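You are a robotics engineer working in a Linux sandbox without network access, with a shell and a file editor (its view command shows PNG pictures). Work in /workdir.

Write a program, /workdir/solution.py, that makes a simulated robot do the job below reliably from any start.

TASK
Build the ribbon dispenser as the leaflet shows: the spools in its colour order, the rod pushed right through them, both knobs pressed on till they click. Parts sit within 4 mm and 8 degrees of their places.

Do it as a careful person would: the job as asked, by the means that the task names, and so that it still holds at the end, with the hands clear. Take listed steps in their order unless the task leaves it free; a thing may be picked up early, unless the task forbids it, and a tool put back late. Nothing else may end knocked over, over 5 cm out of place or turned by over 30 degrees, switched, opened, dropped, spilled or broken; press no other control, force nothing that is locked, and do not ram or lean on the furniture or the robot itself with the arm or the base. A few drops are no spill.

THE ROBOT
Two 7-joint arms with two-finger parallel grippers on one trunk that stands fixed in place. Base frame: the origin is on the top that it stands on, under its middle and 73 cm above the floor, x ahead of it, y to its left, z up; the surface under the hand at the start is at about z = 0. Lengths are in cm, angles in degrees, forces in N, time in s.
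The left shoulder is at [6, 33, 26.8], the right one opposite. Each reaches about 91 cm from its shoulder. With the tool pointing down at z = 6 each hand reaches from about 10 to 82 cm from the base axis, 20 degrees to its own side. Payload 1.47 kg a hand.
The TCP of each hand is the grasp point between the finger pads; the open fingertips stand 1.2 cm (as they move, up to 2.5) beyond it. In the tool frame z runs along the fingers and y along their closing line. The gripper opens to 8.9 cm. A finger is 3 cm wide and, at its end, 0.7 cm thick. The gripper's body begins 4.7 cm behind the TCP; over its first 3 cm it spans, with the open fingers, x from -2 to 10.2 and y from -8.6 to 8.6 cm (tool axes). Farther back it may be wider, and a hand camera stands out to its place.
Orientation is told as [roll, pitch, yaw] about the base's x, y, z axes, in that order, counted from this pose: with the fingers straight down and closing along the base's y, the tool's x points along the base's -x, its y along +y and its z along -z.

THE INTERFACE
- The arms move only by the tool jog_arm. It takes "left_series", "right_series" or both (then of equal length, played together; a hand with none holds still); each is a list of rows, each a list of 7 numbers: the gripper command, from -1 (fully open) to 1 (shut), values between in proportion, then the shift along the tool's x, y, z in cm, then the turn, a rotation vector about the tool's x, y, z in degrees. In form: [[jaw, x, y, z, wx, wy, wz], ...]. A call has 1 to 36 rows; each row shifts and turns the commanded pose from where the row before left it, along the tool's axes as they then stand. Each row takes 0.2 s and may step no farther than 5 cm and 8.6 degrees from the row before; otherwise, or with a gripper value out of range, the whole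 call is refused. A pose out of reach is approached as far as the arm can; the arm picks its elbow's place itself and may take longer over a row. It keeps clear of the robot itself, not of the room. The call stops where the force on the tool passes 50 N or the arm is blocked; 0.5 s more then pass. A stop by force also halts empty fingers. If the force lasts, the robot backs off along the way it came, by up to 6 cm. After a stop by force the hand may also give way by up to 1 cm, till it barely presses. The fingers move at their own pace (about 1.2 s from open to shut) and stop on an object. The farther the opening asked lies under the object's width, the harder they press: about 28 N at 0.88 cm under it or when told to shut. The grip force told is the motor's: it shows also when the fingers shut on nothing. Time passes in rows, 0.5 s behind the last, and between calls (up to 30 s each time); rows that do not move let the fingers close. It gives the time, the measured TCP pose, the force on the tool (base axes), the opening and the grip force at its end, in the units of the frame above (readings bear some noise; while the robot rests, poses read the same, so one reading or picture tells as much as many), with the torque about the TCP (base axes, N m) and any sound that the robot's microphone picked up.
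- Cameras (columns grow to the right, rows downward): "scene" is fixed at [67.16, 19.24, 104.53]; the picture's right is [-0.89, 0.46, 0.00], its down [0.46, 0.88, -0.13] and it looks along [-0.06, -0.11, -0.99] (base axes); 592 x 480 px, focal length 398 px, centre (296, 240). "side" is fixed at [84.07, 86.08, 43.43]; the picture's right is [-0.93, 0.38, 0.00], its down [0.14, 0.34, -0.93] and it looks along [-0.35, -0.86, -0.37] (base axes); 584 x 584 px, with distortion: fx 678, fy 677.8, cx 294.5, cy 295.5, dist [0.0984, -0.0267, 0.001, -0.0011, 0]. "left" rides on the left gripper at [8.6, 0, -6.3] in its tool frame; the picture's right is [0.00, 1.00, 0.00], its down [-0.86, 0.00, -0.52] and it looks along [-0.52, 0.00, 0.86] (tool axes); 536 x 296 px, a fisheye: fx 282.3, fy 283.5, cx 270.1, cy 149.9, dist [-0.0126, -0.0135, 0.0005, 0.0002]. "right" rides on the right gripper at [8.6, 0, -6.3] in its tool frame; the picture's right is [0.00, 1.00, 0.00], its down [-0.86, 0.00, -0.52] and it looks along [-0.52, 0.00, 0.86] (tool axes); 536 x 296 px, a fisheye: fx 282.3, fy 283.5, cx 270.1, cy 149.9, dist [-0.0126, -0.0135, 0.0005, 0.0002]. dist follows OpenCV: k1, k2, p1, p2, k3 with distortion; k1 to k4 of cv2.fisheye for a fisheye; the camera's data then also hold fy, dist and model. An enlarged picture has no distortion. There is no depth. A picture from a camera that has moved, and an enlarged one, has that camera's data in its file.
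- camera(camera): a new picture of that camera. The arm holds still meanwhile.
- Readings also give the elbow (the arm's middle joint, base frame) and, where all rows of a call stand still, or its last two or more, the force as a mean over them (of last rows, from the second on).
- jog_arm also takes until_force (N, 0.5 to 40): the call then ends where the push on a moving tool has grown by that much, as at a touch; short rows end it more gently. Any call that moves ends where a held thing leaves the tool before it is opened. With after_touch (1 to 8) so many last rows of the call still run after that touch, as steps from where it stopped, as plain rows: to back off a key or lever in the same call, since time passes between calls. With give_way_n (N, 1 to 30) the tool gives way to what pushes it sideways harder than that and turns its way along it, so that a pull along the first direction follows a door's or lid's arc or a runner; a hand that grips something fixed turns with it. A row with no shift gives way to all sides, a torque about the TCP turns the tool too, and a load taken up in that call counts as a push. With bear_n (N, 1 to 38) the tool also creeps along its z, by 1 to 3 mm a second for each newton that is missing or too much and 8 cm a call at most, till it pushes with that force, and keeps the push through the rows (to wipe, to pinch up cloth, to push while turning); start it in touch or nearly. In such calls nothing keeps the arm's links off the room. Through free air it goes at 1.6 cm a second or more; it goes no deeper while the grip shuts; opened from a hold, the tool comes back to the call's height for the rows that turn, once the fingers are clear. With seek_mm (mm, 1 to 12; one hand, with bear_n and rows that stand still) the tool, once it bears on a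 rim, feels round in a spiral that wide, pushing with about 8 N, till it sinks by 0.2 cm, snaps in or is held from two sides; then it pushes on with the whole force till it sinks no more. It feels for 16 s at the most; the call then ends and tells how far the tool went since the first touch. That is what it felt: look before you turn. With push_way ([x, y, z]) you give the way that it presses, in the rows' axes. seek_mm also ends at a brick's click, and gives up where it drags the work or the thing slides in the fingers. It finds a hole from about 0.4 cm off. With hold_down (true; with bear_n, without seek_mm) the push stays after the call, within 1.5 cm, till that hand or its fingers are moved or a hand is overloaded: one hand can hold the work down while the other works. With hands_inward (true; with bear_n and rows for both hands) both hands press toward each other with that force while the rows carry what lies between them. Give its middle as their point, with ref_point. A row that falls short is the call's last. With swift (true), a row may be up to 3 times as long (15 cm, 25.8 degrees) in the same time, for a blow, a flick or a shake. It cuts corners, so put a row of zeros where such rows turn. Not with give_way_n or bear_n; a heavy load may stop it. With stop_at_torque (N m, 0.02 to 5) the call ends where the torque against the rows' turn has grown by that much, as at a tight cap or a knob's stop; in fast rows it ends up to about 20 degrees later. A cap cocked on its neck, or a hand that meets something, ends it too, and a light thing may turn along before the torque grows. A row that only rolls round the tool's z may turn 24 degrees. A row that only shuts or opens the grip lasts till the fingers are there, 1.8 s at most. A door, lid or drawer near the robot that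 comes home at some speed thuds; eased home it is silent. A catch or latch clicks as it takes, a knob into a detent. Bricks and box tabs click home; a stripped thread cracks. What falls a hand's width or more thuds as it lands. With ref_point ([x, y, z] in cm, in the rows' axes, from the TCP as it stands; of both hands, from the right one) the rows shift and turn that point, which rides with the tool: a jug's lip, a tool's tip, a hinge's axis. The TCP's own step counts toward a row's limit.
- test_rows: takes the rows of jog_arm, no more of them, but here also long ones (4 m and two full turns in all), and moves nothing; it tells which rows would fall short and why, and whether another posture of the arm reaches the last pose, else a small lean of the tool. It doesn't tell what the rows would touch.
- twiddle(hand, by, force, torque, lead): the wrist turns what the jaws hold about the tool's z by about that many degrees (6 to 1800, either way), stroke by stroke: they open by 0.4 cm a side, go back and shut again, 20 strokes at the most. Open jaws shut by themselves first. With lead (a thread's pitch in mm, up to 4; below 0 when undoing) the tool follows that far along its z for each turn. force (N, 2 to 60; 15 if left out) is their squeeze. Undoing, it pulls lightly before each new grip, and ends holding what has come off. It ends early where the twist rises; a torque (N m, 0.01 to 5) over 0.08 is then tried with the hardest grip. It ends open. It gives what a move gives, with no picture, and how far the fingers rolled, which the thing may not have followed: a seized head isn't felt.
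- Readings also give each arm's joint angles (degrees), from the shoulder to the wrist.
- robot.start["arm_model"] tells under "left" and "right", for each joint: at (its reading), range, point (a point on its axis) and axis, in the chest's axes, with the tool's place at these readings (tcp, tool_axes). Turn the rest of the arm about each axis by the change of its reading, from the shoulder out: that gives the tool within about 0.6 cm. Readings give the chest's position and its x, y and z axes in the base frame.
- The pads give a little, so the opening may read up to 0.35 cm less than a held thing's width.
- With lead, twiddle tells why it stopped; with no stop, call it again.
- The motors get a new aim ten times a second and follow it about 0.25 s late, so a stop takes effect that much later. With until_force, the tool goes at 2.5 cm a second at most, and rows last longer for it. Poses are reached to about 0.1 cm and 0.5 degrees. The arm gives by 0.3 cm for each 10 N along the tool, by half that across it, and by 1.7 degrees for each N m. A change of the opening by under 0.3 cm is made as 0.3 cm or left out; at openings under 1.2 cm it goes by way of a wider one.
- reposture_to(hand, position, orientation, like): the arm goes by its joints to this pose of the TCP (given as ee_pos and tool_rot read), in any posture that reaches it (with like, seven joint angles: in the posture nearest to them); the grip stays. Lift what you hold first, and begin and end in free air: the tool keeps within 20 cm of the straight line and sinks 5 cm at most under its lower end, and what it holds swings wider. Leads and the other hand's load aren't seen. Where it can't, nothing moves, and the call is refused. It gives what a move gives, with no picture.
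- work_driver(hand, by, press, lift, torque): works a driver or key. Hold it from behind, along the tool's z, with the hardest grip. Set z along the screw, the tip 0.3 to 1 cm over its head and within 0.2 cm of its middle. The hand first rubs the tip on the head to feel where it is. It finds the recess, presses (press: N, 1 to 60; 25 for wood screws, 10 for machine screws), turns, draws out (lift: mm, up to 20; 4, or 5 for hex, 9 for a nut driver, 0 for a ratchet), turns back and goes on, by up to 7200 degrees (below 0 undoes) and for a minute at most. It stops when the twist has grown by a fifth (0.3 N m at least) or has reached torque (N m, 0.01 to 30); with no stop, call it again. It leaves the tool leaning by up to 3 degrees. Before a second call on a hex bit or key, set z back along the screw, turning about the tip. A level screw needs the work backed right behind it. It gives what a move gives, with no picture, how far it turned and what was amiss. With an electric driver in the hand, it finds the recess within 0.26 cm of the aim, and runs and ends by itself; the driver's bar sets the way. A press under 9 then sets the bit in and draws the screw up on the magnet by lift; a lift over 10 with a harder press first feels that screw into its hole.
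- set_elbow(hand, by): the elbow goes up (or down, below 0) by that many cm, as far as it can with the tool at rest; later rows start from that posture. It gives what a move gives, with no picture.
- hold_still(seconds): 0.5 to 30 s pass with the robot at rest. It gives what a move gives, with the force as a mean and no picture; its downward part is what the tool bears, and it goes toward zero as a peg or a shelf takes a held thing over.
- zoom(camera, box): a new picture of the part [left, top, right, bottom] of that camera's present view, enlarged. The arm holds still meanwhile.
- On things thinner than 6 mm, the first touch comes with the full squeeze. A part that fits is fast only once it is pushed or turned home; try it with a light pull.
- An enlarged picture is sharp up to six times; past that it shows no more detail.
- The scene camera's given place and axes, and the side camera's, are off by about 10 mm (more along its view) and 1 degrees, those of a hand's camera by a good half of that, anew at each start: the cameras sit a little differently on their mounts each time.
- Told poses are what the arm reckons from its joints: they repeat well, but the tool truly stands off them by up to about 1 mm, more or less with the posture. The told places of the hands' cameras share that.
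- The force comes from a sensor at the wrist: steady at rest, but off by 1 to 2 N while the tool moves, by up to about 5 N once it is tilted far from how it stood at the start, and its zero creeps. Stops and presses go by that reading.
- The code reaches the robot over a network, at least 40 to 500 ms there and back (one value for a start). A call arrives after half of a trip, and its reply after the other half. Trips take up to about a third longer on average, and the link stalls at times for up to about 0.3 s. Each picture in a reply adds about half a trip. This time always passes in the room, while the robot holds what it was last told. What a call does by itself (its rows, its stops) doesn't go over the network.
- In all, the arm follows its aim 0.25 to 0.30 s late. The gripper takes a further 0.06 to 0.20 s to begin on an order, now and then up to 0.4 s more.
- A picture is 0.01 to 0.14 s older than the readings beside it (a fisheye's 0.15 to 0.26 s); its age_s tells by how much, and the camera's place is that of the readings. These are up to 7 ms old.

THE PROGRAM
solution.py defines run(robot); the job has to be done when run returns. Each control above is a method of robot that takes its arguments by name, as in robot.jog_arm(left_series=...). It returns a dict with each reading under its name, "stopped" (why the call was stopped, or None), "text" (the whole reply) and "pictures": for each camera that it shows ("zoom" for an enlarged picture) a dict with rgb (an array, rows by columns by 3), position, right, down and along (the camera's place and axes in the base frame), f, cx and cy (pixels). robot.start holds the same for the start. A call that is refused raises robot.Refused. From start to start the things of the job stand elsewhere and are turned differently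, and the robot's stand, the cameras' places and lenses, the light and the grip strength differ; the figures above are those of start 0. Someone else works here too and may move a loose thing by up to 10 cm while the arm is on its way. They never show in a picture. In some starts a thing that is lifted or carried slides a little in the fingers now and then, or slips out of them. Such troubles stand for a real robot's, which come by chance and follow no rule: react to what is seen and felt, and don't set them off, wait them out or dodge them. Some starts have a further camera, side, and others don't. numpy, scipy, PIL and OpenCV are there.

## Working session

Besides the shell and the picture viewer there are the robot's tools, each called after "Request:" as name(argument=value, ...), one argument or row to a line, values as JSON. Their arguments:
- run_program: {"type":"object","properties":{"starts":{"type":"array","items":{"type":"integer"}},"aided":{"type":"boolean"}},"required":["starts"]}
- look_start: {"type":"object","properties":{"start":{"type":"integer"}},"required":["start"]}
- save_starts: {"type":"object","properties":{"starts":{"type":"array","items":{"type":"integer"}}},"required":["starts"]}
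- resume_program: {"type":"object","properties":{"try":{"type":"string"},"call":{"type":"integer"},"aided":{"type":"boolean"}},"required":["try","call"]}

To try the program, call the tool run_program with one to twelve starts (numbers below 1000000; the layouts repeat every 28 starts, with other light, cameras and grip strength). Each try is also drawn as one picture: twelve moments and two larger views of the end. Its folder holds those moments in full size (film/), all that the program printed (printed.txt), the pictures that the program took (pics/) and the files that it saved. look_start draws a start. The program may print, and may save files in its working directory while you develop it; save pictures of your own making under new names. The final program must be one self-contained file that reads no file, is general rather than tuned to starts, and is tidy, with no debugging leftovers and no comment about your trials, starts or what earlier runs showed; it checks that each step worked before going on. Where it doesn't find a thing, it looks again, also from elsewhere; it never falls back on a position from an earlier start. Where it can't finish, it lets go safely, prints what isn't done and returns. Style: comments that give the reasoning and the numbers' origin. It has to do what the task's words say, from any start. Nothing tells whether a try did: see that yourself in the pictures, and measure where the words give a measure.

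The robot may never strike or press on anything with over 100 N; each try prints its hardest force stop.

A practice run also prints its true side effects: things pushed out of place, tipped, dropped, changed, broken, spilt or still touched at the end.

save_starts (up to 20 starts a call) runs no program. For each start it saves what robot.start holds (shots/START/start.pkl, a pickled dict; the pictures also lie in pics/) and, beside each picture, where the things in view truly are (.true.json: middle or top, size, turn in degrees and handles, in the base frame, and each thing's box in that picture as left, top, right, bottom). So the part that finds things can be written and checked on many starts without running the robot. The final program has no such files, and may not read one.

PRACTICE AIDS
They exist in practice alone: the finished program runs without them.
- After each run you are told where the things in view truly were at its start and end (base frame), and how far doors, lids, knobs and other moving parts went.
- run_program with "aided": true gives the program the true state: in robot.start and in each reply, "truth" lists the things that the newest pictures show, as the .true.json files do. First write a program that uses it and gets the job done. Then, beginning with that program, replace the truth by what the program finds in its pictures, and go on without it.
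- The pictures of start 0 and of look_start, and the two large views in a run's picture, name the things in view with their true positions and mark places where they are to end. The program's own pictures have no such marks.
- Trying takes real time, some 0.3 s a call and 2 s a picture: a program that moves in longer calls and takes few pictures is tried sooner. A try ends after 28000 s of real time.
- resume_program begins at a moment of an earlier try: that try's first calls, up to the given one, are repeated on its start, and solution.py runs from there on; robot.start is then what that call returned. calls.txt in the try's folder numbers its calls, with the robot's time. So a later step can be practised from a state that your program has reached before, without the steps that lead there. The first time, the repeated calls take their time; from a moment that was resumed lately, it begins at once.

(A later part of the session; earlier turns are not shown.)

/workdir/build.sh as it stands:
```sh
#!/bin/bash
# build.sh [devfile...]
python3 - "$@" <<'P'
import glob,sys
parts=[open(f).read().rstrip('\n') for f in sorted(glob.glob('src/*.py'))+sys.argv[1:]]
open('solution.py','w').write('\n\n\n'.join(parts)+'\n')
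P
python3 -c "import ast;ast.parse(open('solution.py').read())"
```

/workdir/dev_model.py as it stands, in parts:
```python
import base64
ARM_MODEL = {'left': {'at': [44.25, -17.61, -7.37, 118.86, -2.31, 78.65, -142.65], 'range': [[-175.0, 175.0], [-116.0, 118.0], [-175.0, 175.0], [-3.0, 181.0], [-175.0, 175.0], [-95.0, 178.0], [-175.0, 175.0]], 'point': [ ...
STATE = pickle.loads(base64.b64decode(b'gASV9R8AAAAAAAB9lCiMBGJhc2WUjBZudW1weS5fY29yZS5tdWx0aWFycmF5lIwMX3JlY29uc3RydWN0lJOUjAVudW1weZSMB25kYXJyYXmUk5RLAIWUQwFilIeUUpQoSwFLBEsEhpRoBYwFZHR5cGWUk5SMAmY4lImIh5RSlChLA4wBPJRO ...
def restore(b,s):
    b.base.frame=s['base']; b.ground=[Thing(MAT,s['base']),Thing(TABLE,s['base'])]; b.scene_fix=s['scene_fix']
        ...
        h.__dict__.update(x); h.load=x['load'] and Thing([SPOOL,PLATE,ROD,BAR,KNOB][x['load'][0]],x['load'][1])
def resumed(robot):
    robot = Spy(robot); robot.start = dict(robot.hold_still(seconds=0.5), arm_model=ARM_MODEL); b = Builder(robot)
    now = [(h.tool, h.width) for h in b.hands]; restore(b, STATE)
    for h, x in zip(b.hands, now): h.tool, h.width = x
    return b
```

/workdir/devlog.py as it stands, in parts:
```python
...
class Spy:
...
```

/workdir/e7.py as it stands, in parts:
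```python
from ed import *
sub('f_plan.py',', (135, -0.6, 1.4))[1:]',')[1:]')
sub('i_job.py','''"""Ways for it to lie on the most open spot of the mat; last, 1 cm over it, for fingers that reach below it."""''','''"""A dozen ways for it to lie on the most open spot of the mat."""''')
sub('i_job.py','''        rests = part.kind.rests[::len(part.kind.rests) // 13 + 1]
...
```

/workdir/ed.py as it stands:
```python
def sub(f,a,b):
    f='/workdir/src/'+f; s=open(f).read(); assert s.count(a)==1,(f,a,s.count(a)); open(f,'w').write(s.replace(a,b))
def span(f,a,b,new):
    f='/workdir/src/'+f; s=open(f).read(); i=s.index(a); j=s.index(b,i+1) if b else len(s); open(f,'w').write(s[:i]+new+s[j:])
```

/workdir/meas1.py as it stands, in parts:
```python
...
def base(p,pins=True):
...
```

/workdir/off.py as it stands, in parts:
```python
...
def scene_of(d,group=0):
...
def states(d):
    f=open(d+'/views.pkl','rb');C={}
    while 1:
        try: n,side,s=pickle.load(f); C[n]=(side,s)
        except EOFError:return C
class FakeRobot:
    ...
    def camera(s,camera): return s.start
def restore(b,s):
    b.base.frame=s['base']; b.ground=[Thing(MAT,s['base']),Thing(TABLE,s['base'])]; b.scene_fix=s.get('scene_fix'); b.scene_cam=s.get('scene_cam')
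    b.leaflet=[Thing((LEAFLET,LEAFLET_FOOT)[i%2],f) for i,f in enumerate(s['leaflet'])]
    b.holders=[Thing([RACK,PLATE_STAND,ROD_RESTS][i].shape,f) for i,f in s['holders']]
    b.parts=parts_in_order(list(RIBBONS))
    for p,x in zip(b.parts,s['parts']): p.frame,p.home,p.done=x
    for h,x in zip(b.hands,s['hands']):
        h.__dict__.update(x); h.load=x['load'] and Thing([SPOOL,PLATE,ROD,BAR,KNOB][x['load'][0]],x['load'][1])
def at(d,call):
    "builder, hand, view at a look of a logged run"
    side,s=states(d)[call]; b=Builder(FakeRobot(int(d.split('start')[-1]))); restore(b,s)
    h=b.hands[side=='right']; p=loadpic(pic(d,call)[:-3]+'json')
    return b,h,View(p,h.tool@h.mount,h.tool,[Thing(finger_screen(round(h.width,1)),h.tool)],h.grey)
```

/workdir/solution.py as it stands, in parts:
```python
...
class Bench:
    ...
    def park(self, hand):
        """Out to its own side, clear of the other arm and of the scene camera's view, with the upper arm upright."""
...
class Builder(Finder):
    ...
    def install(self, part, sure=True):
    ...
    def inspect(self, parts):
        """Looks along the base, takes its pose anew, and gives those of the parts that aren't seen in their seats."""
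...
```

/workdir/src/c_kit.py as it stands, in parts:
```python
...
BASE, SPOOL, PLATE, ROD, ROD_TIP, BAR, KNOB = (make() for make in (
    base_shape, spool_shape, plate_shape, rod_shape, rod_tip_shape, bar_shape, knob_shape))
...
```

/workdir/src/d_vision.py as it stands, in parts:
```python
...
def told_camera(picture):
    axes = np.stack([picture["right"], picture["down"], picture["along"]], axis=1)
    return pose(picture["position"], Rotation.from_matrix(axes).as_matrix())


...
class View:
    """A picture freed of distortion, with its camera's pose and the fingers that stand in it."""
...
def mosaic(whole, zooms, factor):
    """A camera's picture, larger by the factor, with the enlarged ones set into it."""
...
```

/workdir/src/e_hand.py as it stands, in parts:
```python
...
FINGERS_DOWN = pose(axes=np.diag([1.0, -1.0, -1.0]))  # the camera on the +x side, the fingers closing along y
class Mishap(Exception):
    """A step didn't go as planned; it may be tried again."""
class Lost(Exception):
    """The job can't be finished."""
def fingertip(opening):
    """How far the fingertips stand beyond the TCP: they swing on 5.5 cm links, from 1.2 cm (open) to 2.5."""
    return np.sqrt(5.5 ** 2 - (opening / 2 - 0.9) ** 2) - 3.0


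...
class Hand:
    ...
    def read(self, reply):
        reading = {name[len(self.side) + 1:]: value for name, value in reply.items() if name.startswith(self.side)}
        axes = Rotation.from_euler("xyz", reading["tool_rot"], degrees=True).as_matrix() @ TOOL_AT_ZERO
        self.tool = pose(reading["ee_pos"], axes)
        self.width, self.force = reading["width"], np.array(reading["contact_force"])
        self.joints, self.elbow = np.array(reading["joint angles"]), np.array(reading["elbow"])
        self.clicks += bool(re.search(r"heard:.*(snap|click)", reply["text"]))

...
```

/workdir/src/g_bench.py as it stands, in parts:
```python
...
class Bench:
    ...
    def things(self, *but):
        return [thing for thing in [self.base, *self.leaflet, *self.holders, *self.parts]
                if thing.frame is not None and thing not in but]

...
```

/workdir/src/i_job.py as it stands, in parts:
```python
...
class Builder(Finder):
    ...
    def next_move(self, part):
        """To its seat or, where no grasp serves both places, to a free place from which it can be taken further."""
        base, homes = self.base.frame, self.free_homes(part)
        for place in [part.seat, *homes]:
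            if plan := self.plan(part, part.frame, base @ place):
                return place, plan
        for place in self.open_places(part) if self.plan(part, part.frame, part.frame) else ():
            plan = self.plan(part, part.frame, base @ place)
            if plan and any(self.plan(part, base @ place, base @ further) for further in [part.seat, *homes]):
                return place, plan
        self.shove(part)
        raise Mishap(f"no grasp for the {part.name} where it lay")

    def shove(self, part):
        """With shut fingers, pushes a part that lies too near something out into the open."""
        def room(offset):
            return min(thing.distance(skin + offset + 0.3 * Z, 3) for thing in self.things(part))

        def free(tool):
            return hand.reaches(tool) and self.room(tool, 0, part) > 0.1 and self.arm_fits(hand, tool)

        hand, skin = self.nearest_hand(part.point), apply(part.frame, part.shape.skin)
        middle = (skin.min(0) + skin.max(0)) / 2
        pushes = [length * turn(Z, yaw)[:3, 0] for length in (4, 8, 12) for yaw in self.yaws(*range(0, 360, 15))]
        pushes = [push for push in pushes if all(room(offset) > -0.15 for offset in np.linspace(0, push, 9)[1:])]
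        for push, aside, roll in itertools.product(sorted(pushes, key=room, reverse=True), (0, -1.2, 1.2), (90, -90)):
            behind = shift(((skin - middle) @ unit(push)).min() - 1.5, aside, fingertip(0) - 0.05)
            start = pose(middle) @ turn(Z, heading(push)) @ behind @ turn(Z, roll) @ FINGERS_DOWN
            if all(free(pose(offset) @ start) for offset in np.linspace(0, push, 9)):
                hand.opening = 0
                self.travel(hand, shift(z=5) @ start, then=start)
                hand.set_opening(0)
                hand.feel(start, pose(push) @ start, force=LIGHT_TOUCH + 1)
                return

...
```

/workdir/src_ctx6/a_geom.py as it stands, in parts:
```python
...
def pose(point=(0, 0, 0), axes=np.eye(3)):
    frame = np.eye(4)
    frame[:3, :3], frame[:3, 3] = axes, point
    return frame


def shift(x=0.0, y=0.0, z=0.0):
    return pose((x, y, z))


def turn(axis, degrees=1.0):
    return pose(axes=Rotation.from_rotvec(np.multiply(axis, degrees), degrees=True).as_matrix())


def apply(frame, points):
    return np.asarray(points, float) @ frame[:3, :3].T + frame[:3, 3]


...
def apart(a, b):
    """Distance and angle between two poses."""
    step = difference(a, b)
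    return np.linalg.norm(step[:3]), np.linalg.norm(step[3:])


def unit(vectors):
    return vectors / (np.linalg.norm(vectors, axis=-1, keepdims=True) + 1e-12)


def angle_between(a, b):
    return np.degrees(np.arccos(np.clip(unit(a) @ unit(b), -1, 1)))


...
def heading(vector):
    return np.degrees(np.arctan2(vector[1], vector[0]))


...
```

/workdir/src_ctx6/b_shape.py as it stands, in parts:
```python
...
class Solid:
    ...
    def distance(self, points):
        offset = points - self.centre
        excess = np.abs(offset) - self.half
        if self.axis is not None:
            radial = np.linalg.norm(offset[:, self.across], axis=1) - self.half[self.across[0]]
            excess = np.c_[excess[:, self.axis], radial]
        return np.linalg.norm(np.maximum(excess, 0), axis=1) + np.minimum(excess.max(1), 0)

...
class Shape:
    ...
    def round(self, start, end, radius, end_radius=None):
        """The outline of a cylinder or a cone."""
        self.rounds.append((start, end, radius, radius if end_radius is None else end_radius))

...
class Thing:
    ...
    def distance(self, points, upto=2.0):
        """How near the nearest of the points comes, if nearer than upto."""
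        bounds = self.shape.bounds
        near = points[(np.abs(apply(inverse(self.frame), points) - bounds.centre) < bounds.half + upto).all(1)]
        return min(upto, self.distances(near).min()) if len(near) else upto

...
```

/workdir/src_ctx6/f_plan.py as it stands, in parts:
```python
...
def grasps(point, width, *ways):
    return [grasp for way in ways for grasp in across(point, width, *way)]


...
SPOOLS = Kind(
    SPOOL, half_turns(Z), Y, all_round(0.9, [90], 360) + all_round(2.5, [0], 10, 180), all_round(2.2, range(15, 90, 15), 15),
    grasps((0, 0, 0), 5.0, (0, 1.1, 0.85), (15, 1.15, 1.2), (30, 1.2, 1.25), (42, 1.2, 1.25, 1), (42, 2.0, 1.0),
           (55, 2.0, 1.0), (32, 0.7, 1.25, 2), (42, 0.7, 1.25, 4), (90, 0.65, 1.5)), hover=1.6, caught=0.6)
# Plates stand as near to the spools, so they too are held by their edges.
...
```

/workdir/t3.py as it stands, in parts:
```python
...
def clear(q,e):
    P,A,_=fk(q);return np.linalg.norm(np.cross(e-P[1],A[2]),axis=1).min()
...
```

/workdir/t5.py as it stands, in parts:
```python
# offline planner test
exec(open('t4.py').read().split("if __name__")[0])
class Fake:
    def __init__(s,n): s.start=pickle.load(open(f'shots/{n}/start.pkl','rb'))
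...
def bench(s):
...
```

```bash
cd /workdir && python3 - <<'E'
exec(open('ed.py').read())
sub('f_plan.py','''           (55, 2.0, 1.0), (32, 0.7, 1.25, 2), (42, 0.7, 1.25, 4), (90, 0.65, 1.5)), hover=1.6, caught=0.6)''','''           (55, 2.0, 1.0), (32, 0.7, 1.25, 2), (42, 0.7, 1.25, 4), (65, 0.6, 1.4, 1), (90, 0.65, 1.5), (90, 0, 1.5, 3)),
    hover=1.6, caught=0.6)''')
E
cat > t23.py <<'E'
# Monte Carlo of fallen spools: what does next_move do?
exec(open("t5.py").read().split("\nif __name__")[0])
rng=np.random.default_rng(int(sys.argv[2])); b=bench(int(sys.argv[1])); B=b.base.frame
def log(*a): pass
shoved=[]
b.travel=lambda h,t,**k: shoved.append(1)
for h in b.hands: h.set_opening=lambda o:0; h.feel=lambda *t,**k:0
for k in range(int(sys.argv[3])):
    idx=rng.integers(10)
    for i,p in enumerate(b.parts): p.frame=B@(p.seat if i<idx else p.home)
    p=b.parts[idx]
    def d(f): return min(t.distance(apply(B@f,SPOOL.skin)) for t in b.things(p))
    while True:
        u=rng.uniform(); xy=(p.home[:2,3]*u+p.seat[:2,3]*(1-u))+rng.normal(0,3,2); tilt=rng.choice([0,90,90,rng.uniform(20,75),rng.uniform(20,75)])
        f=shift(*xy,0)@turn(Z,rng.uniform(0,360))@turn(X,tilt); onbase=-3<xy[0]<6 and abs(xy[1])<14
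        f=shift(z=(0 if onbase else -2.2)-apply(f,SPOOL.skin)[:,2].min())@f
        if d(f)<0: continue
        way=unit(f[:3,2]*(1,1,0)) if tilt else f[:3,0]
        for s in range(40):
            if d(pose(.1*way)@f)<0: break
            f=pose(.1*way)@f
        if s<39 or tilt in (0,90): break
    p.frame=B@f; t=time.time(); shoved.clear()
    try:
        seat,pl=b.next_move(p); r=('seat' if seat is p.seat else seat[:3,3].round(), pl[0].side, SPOOLS.grasps.index(pl[1])//2, round(angle_between(pl[2][:3,2],-Z)), round(angle_between(pl[3][:3,2],-Z)))
    except Mishap as e: r='SHOVE' if shoved else 'NOTHING'
    print(k,p.paint,f[:3,3].round(1),round(tilt),r,'%.0fs'%(time.time()-t),flush=True)
E
(timeout 560 python3 t23.py 1 0 30 > v/p1.txt 2>&1 &) ; timeout 560 python3 t23.py 3 1 30 > v/p2.txt 2>&1; sleep 5; paste v/p1.txt v/p2.txt | sed 's/array//g; s/  */ /g'
```

```text
0 white [ 10.6 -25.2 -1.3] 90 (([ 0., 26., -1.]), 'right', 9, 0, 0) 35s	0 teal [ 3.5 -5.6 2.6] 26 ('seat', 'right', 2, 31, 30) 3s
1 white [ 10.4 -23. -1.3] 90 (([ 0., 26., -1.]), 'right', 9, 0, 0) 33s	1 green [0.4 1.1 0.9] 90 ('seat', 'right', 6, 58, 32) 4s
2 teal [10. -4.5 -1.3] 90 (([ 0., 26., -1.]), 'right', 9, 0, 0) 56s	2 green [-2.5 5. 2.5] 0 ('seat', 'right', 0, 0, 0) 1s
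3 pink [ 9.7 13.2 0.3] 0 ('seat', 'left', 0, 0, 0) 1s	3 black [ 8. 21.4 0.2] 47 ('seat', 'right', 0, 47, 0) 2s
4 pink [10. 20. 0.3] 0 ('seat', 'left', 0, 0, 0) 1s	4 teal [10.3 -9.3 0.3] 39 ('seat', 'right', 2, 12, 30) 1s
5 teal [ 5. -6.1 1.6] 73 ('seat', 'right', 6, 50, 32) 4s	5 blue [20.2 35.4 0.4] 34 ('seat', 'right', 2, 22, 30) 4s
6 red [ 2.6 -18.5 -1.3] 90 (([ 16., -23., 1.]), 'right', 7, 48, 42) 13s	6 pink [2. 7. 0.9] 90 ('seat', 'right', 6, 58, 32) 5s
7 red [ 11.1 -18.7 -0.4] 66 ('seat', 'right', 6, 35, 32) 2s	7 blue [ 3.5 31.8 0.3] 0 ('seat', 'right', 0, 0, 0) 2s
	8 yellow [ 8.6 -29.6 -1.3] 90 NOTHING 15s
	9 green [7.8 2.3 0.3] 0 ('seat', 'right', 0, 15, 0) 1s
	10 purple [ 11.8 -23.7 -0.1] 57 ('seat', 'right', 7, 35, 42) 3s
	11 red [ 4.3 -19.1 0.4] 34 ('seat', 'right', 2, 6, 30) 1s
	12 yellow [ 11.7 -30.3 0.4] 22 ('seat', 'right', 3, 32, 42) 2s
	13 purple [ 9.2 -15.3 0.3] 35 ('seat', 'right', 2, 10, 30) 2s
	14 black [ 3.6 15.5 0.3] 41 ('seat', 'right', 2, 13, 30) 3s
	15 teal [ 5.1 -9.1 2.5] 41 ('seat', 'right', 2, 12, 30) 2s
	16 orange [4. 7.9 1.6] 74 ('seat', 'right', 5, 19, 55) 2s
	17 teal [ 12.2 -16.2 0.3] 35 ('seat', 'right', 2, 5, 30) 2s
	18 yellow [ 5.8 -13.7 0.9] 90 (([ 0., 26., -1.]), 'right', 9, 0, 0) 29s
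	19 yellow [ 10.2 -27.4 0.3] 0 ('seat', 'right', 0, 10, 0) 2s
	20 pink [2.1 9.3 0.9] 90 ('seat', 'right', 6, 58, 32) 7s
	21 white [ 5.9 -20.4 0.3] 40 ('seat', 'right', 1, 25, 15) 1s
	22 red [ 10. -12.3 0.3] 0 ('seat', 'right', 0, 20, 0) 1s
	23 purple [4. 5.1 0.9] 90 ('seat', 'right', 6, 58, 32) 5s
	24 orange [ 4.8 -4.6 0.9] 90 ('seat', 'right', 6, 58, 32) 4s
	25 yellow [ 10.9 -17.7 -1.3] 90 (([ 0., 26., -1.]), 'right', 9, 0, 0) 22s
	26 purple [ 10.9 -18.4 -1.3] 90 (([ 0., 26., -1.]), 'right', 9, 0, 0) 28s
	27 yellow [ -2.5 -21.6 -1.3] 90 (([ 16., -23., 1.]), 'right', 7, 48, 42) 8s
	28 yellow [ 2.5 -2.6 0.9] 90 ('seat', 'right', 6, 58, 32) 6s
	29 orange [ 8.1 11.6 0.4] 33 ('seat', 'right', 2, 5, 30) 2s
```

```bash
cd /workdir; sleep 120; sed -n '9,$p' v/p1.txt | sed 's/array//g; s/  */ /g'
```

```text
8 yellow [ 10.4 -15.7 -1.3] 90 (([ 0., 26., -1.]), 'right', 9, 0, 0) 37s
9 yellow [ 10.8 -22.7 -0.4] 68 ('seat', 'right', 6, 37, 32) 4s
10 teal [ 9.1 -10.9 -1.3] 90 (([ 0., 26., -1.]), 'right', 9, 0, 0) 40s
11 purple [ 7.9 -16.9 0.3] 0 ('seat', 'right', 0, 15, 0) 1s
12 pink [ 6.5 17.6 -0.2] 59 ('seat', 'left', 6, 28, 32) 4s
13 black [ 0.8 11.9 2.5] 0 SHOVE 36s
14 orange [-0.2 0.6 0.9] 90 ('seat', 'right', 6, 58, 32) 4s
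15 blue [ 9.7 20.6 -0.4] 65 ('seat', 'left', 1, 51, 15) 2s
16 yellow [ 10.8 -28.1 -0.2] 61 (([ 0., 26., -1.]), 'right', 8, 6, 25) 34s
17 purple [ 8.4 -17.7 -1.3] 90 ('seat', 'right', 7, 48, 42) 8s
18 orange [6. 3.4 0.9] 90 ('seat', 'right', 6, 58, 32) 4s
19 red [ 21.7 -19.7 -1.3] 90 (([ 0., 26., -1.]), 'right', 9, 0, 0) 19s
```

```bash
cd /workdir && python3 - <<'E'
exec(open('ed.py').read())
span('i_job.py','''        for push, aside, roll in itertools.product(sorted(pushes''','''            if all(free(''','''        pushes.sort(key=room, reverse=True)
        outward = unit(np.cross(middle - hand.shoulder, Z))  # leaning about this, the fingers reach farther
        for lean, push, aside, roll in itertools.product((0, 30), pushes, (0, -1.2, 1.2), (90, -90)):
            behind = turn(Z, heading(push)) @ shift(((skin - middle) @ unit(push)).min() - 1.5, aside) @ turn(Z, roll)
            start = (pose(middle + behind[:3, 3]) @ turn(outward, lean) @ pose((fingertip(0) - 0.05) * Z, behind[:3, :3])
                     @ FINGERS_DOWN)
''')
sub('i_job.py','''        self.shove(part)
        raise Mishap(f"no grasp for the {part.name} where it lay")
''','''        if any(other.home is not None and apart(base @ other.home, part.frame)[0] < 0.5 for other in self.parts):
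            raise Lost(f"the {part.name} or its place is out of reach")
        self.shove(part)
        raise Mishap(f"no grasp for the {part.name} where it lay")
''')
E
cat > mkres.py <<'E'
# mkres.py RUNDIR CALL: writes dev_model.py with the arm model and the builder's state, for resumed runs: b = resumed(robot)
import pickle,sys,base64
exec(open('off.py').read())
d,c=sys.argv[1],int(sys.argv[2]); S=states(d); s=S[max(n for n in S if n<=c)][1]
m=FakeRobot(int(d.split('start')[-1])).start['arm_model']
w,z=scene_of(d,0); big=mosaic(w,z,3); big['rgb']=cv2.imencode('.jpg',big['rgb'],[1,88])[1].tobytes()
s['big']=big; s['scene_cam']=s['scene_fix']@told_camera(w) if 'scene_fix' in s else s['scene_cam']
src=open('off.py').read(); src=src[src.index('def restore'):src.index('def at(')]
open('dev_model.py','w').write('import base64\nARM_MODEL = %r\nSTATE = pickle.loads(base64.b64decode(%r))\n'%(m,base64.b64encode(pickle.dumps(s)))+src+'''def resumed(robot):
    robot = Spy(robot); robot.start = dict(robot.hold_still(seconds=0.5), arm_model=ARM_MODEL); b = Builder(robot)
    now = [(h.tool, h.width) for h in b.hands]; restore(b, STATE)
    for h, x in zip(b.hands, now): h.tool, h.width = x
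    b.first_view = View(dict(STATE['big'], rgb=cv2.imdecode(np.frombuffer(STATE['big']['rgb'], np.uint8), 1)), STATE['scene_cam'])
    return b
''')
E
grep -n "MISHAP" runs/023_start1020/log.txt | awk '{print $1,$NF}'; grep -n "== purple" runs/023_start1020/log.txt runs/023_start1095/log.txt
```

```text
90:MISHAP 165
145:MISHAP 289
runs/023_start1020/log.txt:137:== purple spool 0 call 276 t 486.6
runs/023_start1020/log.txt:146:== purple spool 1 call 291 t 515.1
runs/023_start1095/log.txt:252:== purple spool 0 call 425 t 585.7
runs/023_start1095/log.txt:259:== purple spool 1 call 439 t 610.0
runs/023_start1095/log.txt:294:== purple spool 2 call 524 t 728.8
runs/023_start1095/log.txt:299:== purple spool 3 call 536 t 757.4
runs/023_start1095/log.txt:304:== purple spool 4 call 547 t 781.8
runs/023_start1095/log.txt:309:== purple spool 5 call 558 t 807.7
runs/023_start1095/log.txt:314:== purple spool 6 call 569 t 833.0
```

```bash
cd /workdir && cat > dev_res.py <<'E'
def run(robot):
    b = resumed(robot); p = b.parts[6]; p.frame = None
    try: b.install(p); print(b.inspect(b.parts[:7]))
    except Lost as e: print(e)
    for h in b.hands: b.park(h)
E
python3 mkres.py runs/023_start1020 291 && ./build.sh devlog.py dev_model.py dev_res.py && ls -la solution.py
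```

```text
-rw-r--r-- 1 agent agent 648442 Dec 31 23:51 solution.py
```

Request:
resume_program(
  try="023_start1020",
  call=291,
)

```text
start 1020: the program ran to its end; ended at 709 s after 84 calls; force stops 0; side effects: none; picture: runs/024_start1020/film.png
truly, at the start (base frame, cm): dispenser end plate middle [44.0, -32.0, 4.7], turned 90.0 degrees; dispenser end plate middle [44.0, -26.0, 4.7], turned 90.0 degrees; red ribbon spool middle [57.2, -24.8, 4.0], turned 90.0 degrees; orange ribbon spool middle [57.3, 25.0, 4.0], turned 90.0 degrees; yellow ribbon spool middle [57.2, -33.2, 4.0], turned 90.0 degrees; green ribbon spool middle [57.3, 16.6, 4.0], turned 90.0 degrees; teal ribbon spool middle [57.2, -20.6, 4.0], turned 90.0 degrees; blue ribbon spool middle [57.3, 33.4, 4.0], turned 90.0 degrees; purple ribbon spool middle [57.2, -37.4, 4.0], turned 90.0 degrees; pink ribbon spool middle [57.3, 29.2, 4.0], turned 90.0 degrees; white ribbon spool middle [57.2, -29.0, 4.0], turned 90.0 degrees; black ribbon spool middle [57.3, 20.8, 4.0], turned 90.0 degrees; dispenser rod middle [53.9, -2.1, 3.1], turned 90.0 degrees; ribbon guide bar middle [60.0, -2.0, 1.6], turned 90.0 degrees; push-on knob middle [48.0, 20.0, 2.0], turned 90.0 degrees; push-on knob middle [48.0, 27.0, 2.0], turned 90.0 degrees
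truly, at the end (base frame, cm): dispenser end plate middle [44.0, -32.0, 4.7], turned 90.0 degrees; dispenser end plate middle [44.0, -26.0, 4.7], turned 90.0 degrees; red ribbon spool middle [41.1, -12.6, 4.8], turned 90.0 degrees; orange ribbon spool middle [41.1, -10.3, 4.8], turned 90.0 degrees; yellow ribbon spool middle [41.0, -8.0, 4.8], turned 90.0 degrees; green ribbon spool middle [41.1, -5.6, 4.8], turned 90.0 degrees; teal ribbon spool middle [41.1, -3.2, 4.8], turned 90.0 degrees; blue ribbon spool middle [41.2, -0.8, 4.8], turned 90.0 degrees; purple ribbon spool middle [41.3, 1.5, 4.8], turned -90.0 degrees; pink ribbon spool middle [57.3, 29.2, 4.0], turned 90.0 degrees; white ribbon spool middle [57.2, -29.0, 4.0], turned 90.0 degrees; black ribbon spool middle [57.3, 20.8, 4.0], turned 90.0 degrees; dispenser rod middle [53.9, -2.1, 3.1], turned 90.0 degrees; ribbon guide bar middle [60.0, -2.0, 1.6], turned 90.0 degrees; push-on knob middle [48.0, 20.0, 2.0], turned 90.0 degrees; push-on knob middle [48.0, 27.0, 2.0], turned 90.0 degrees
[]
```

```bash
cd /workdir && ./build.sh devlog.py
```

```text
(no output)
```

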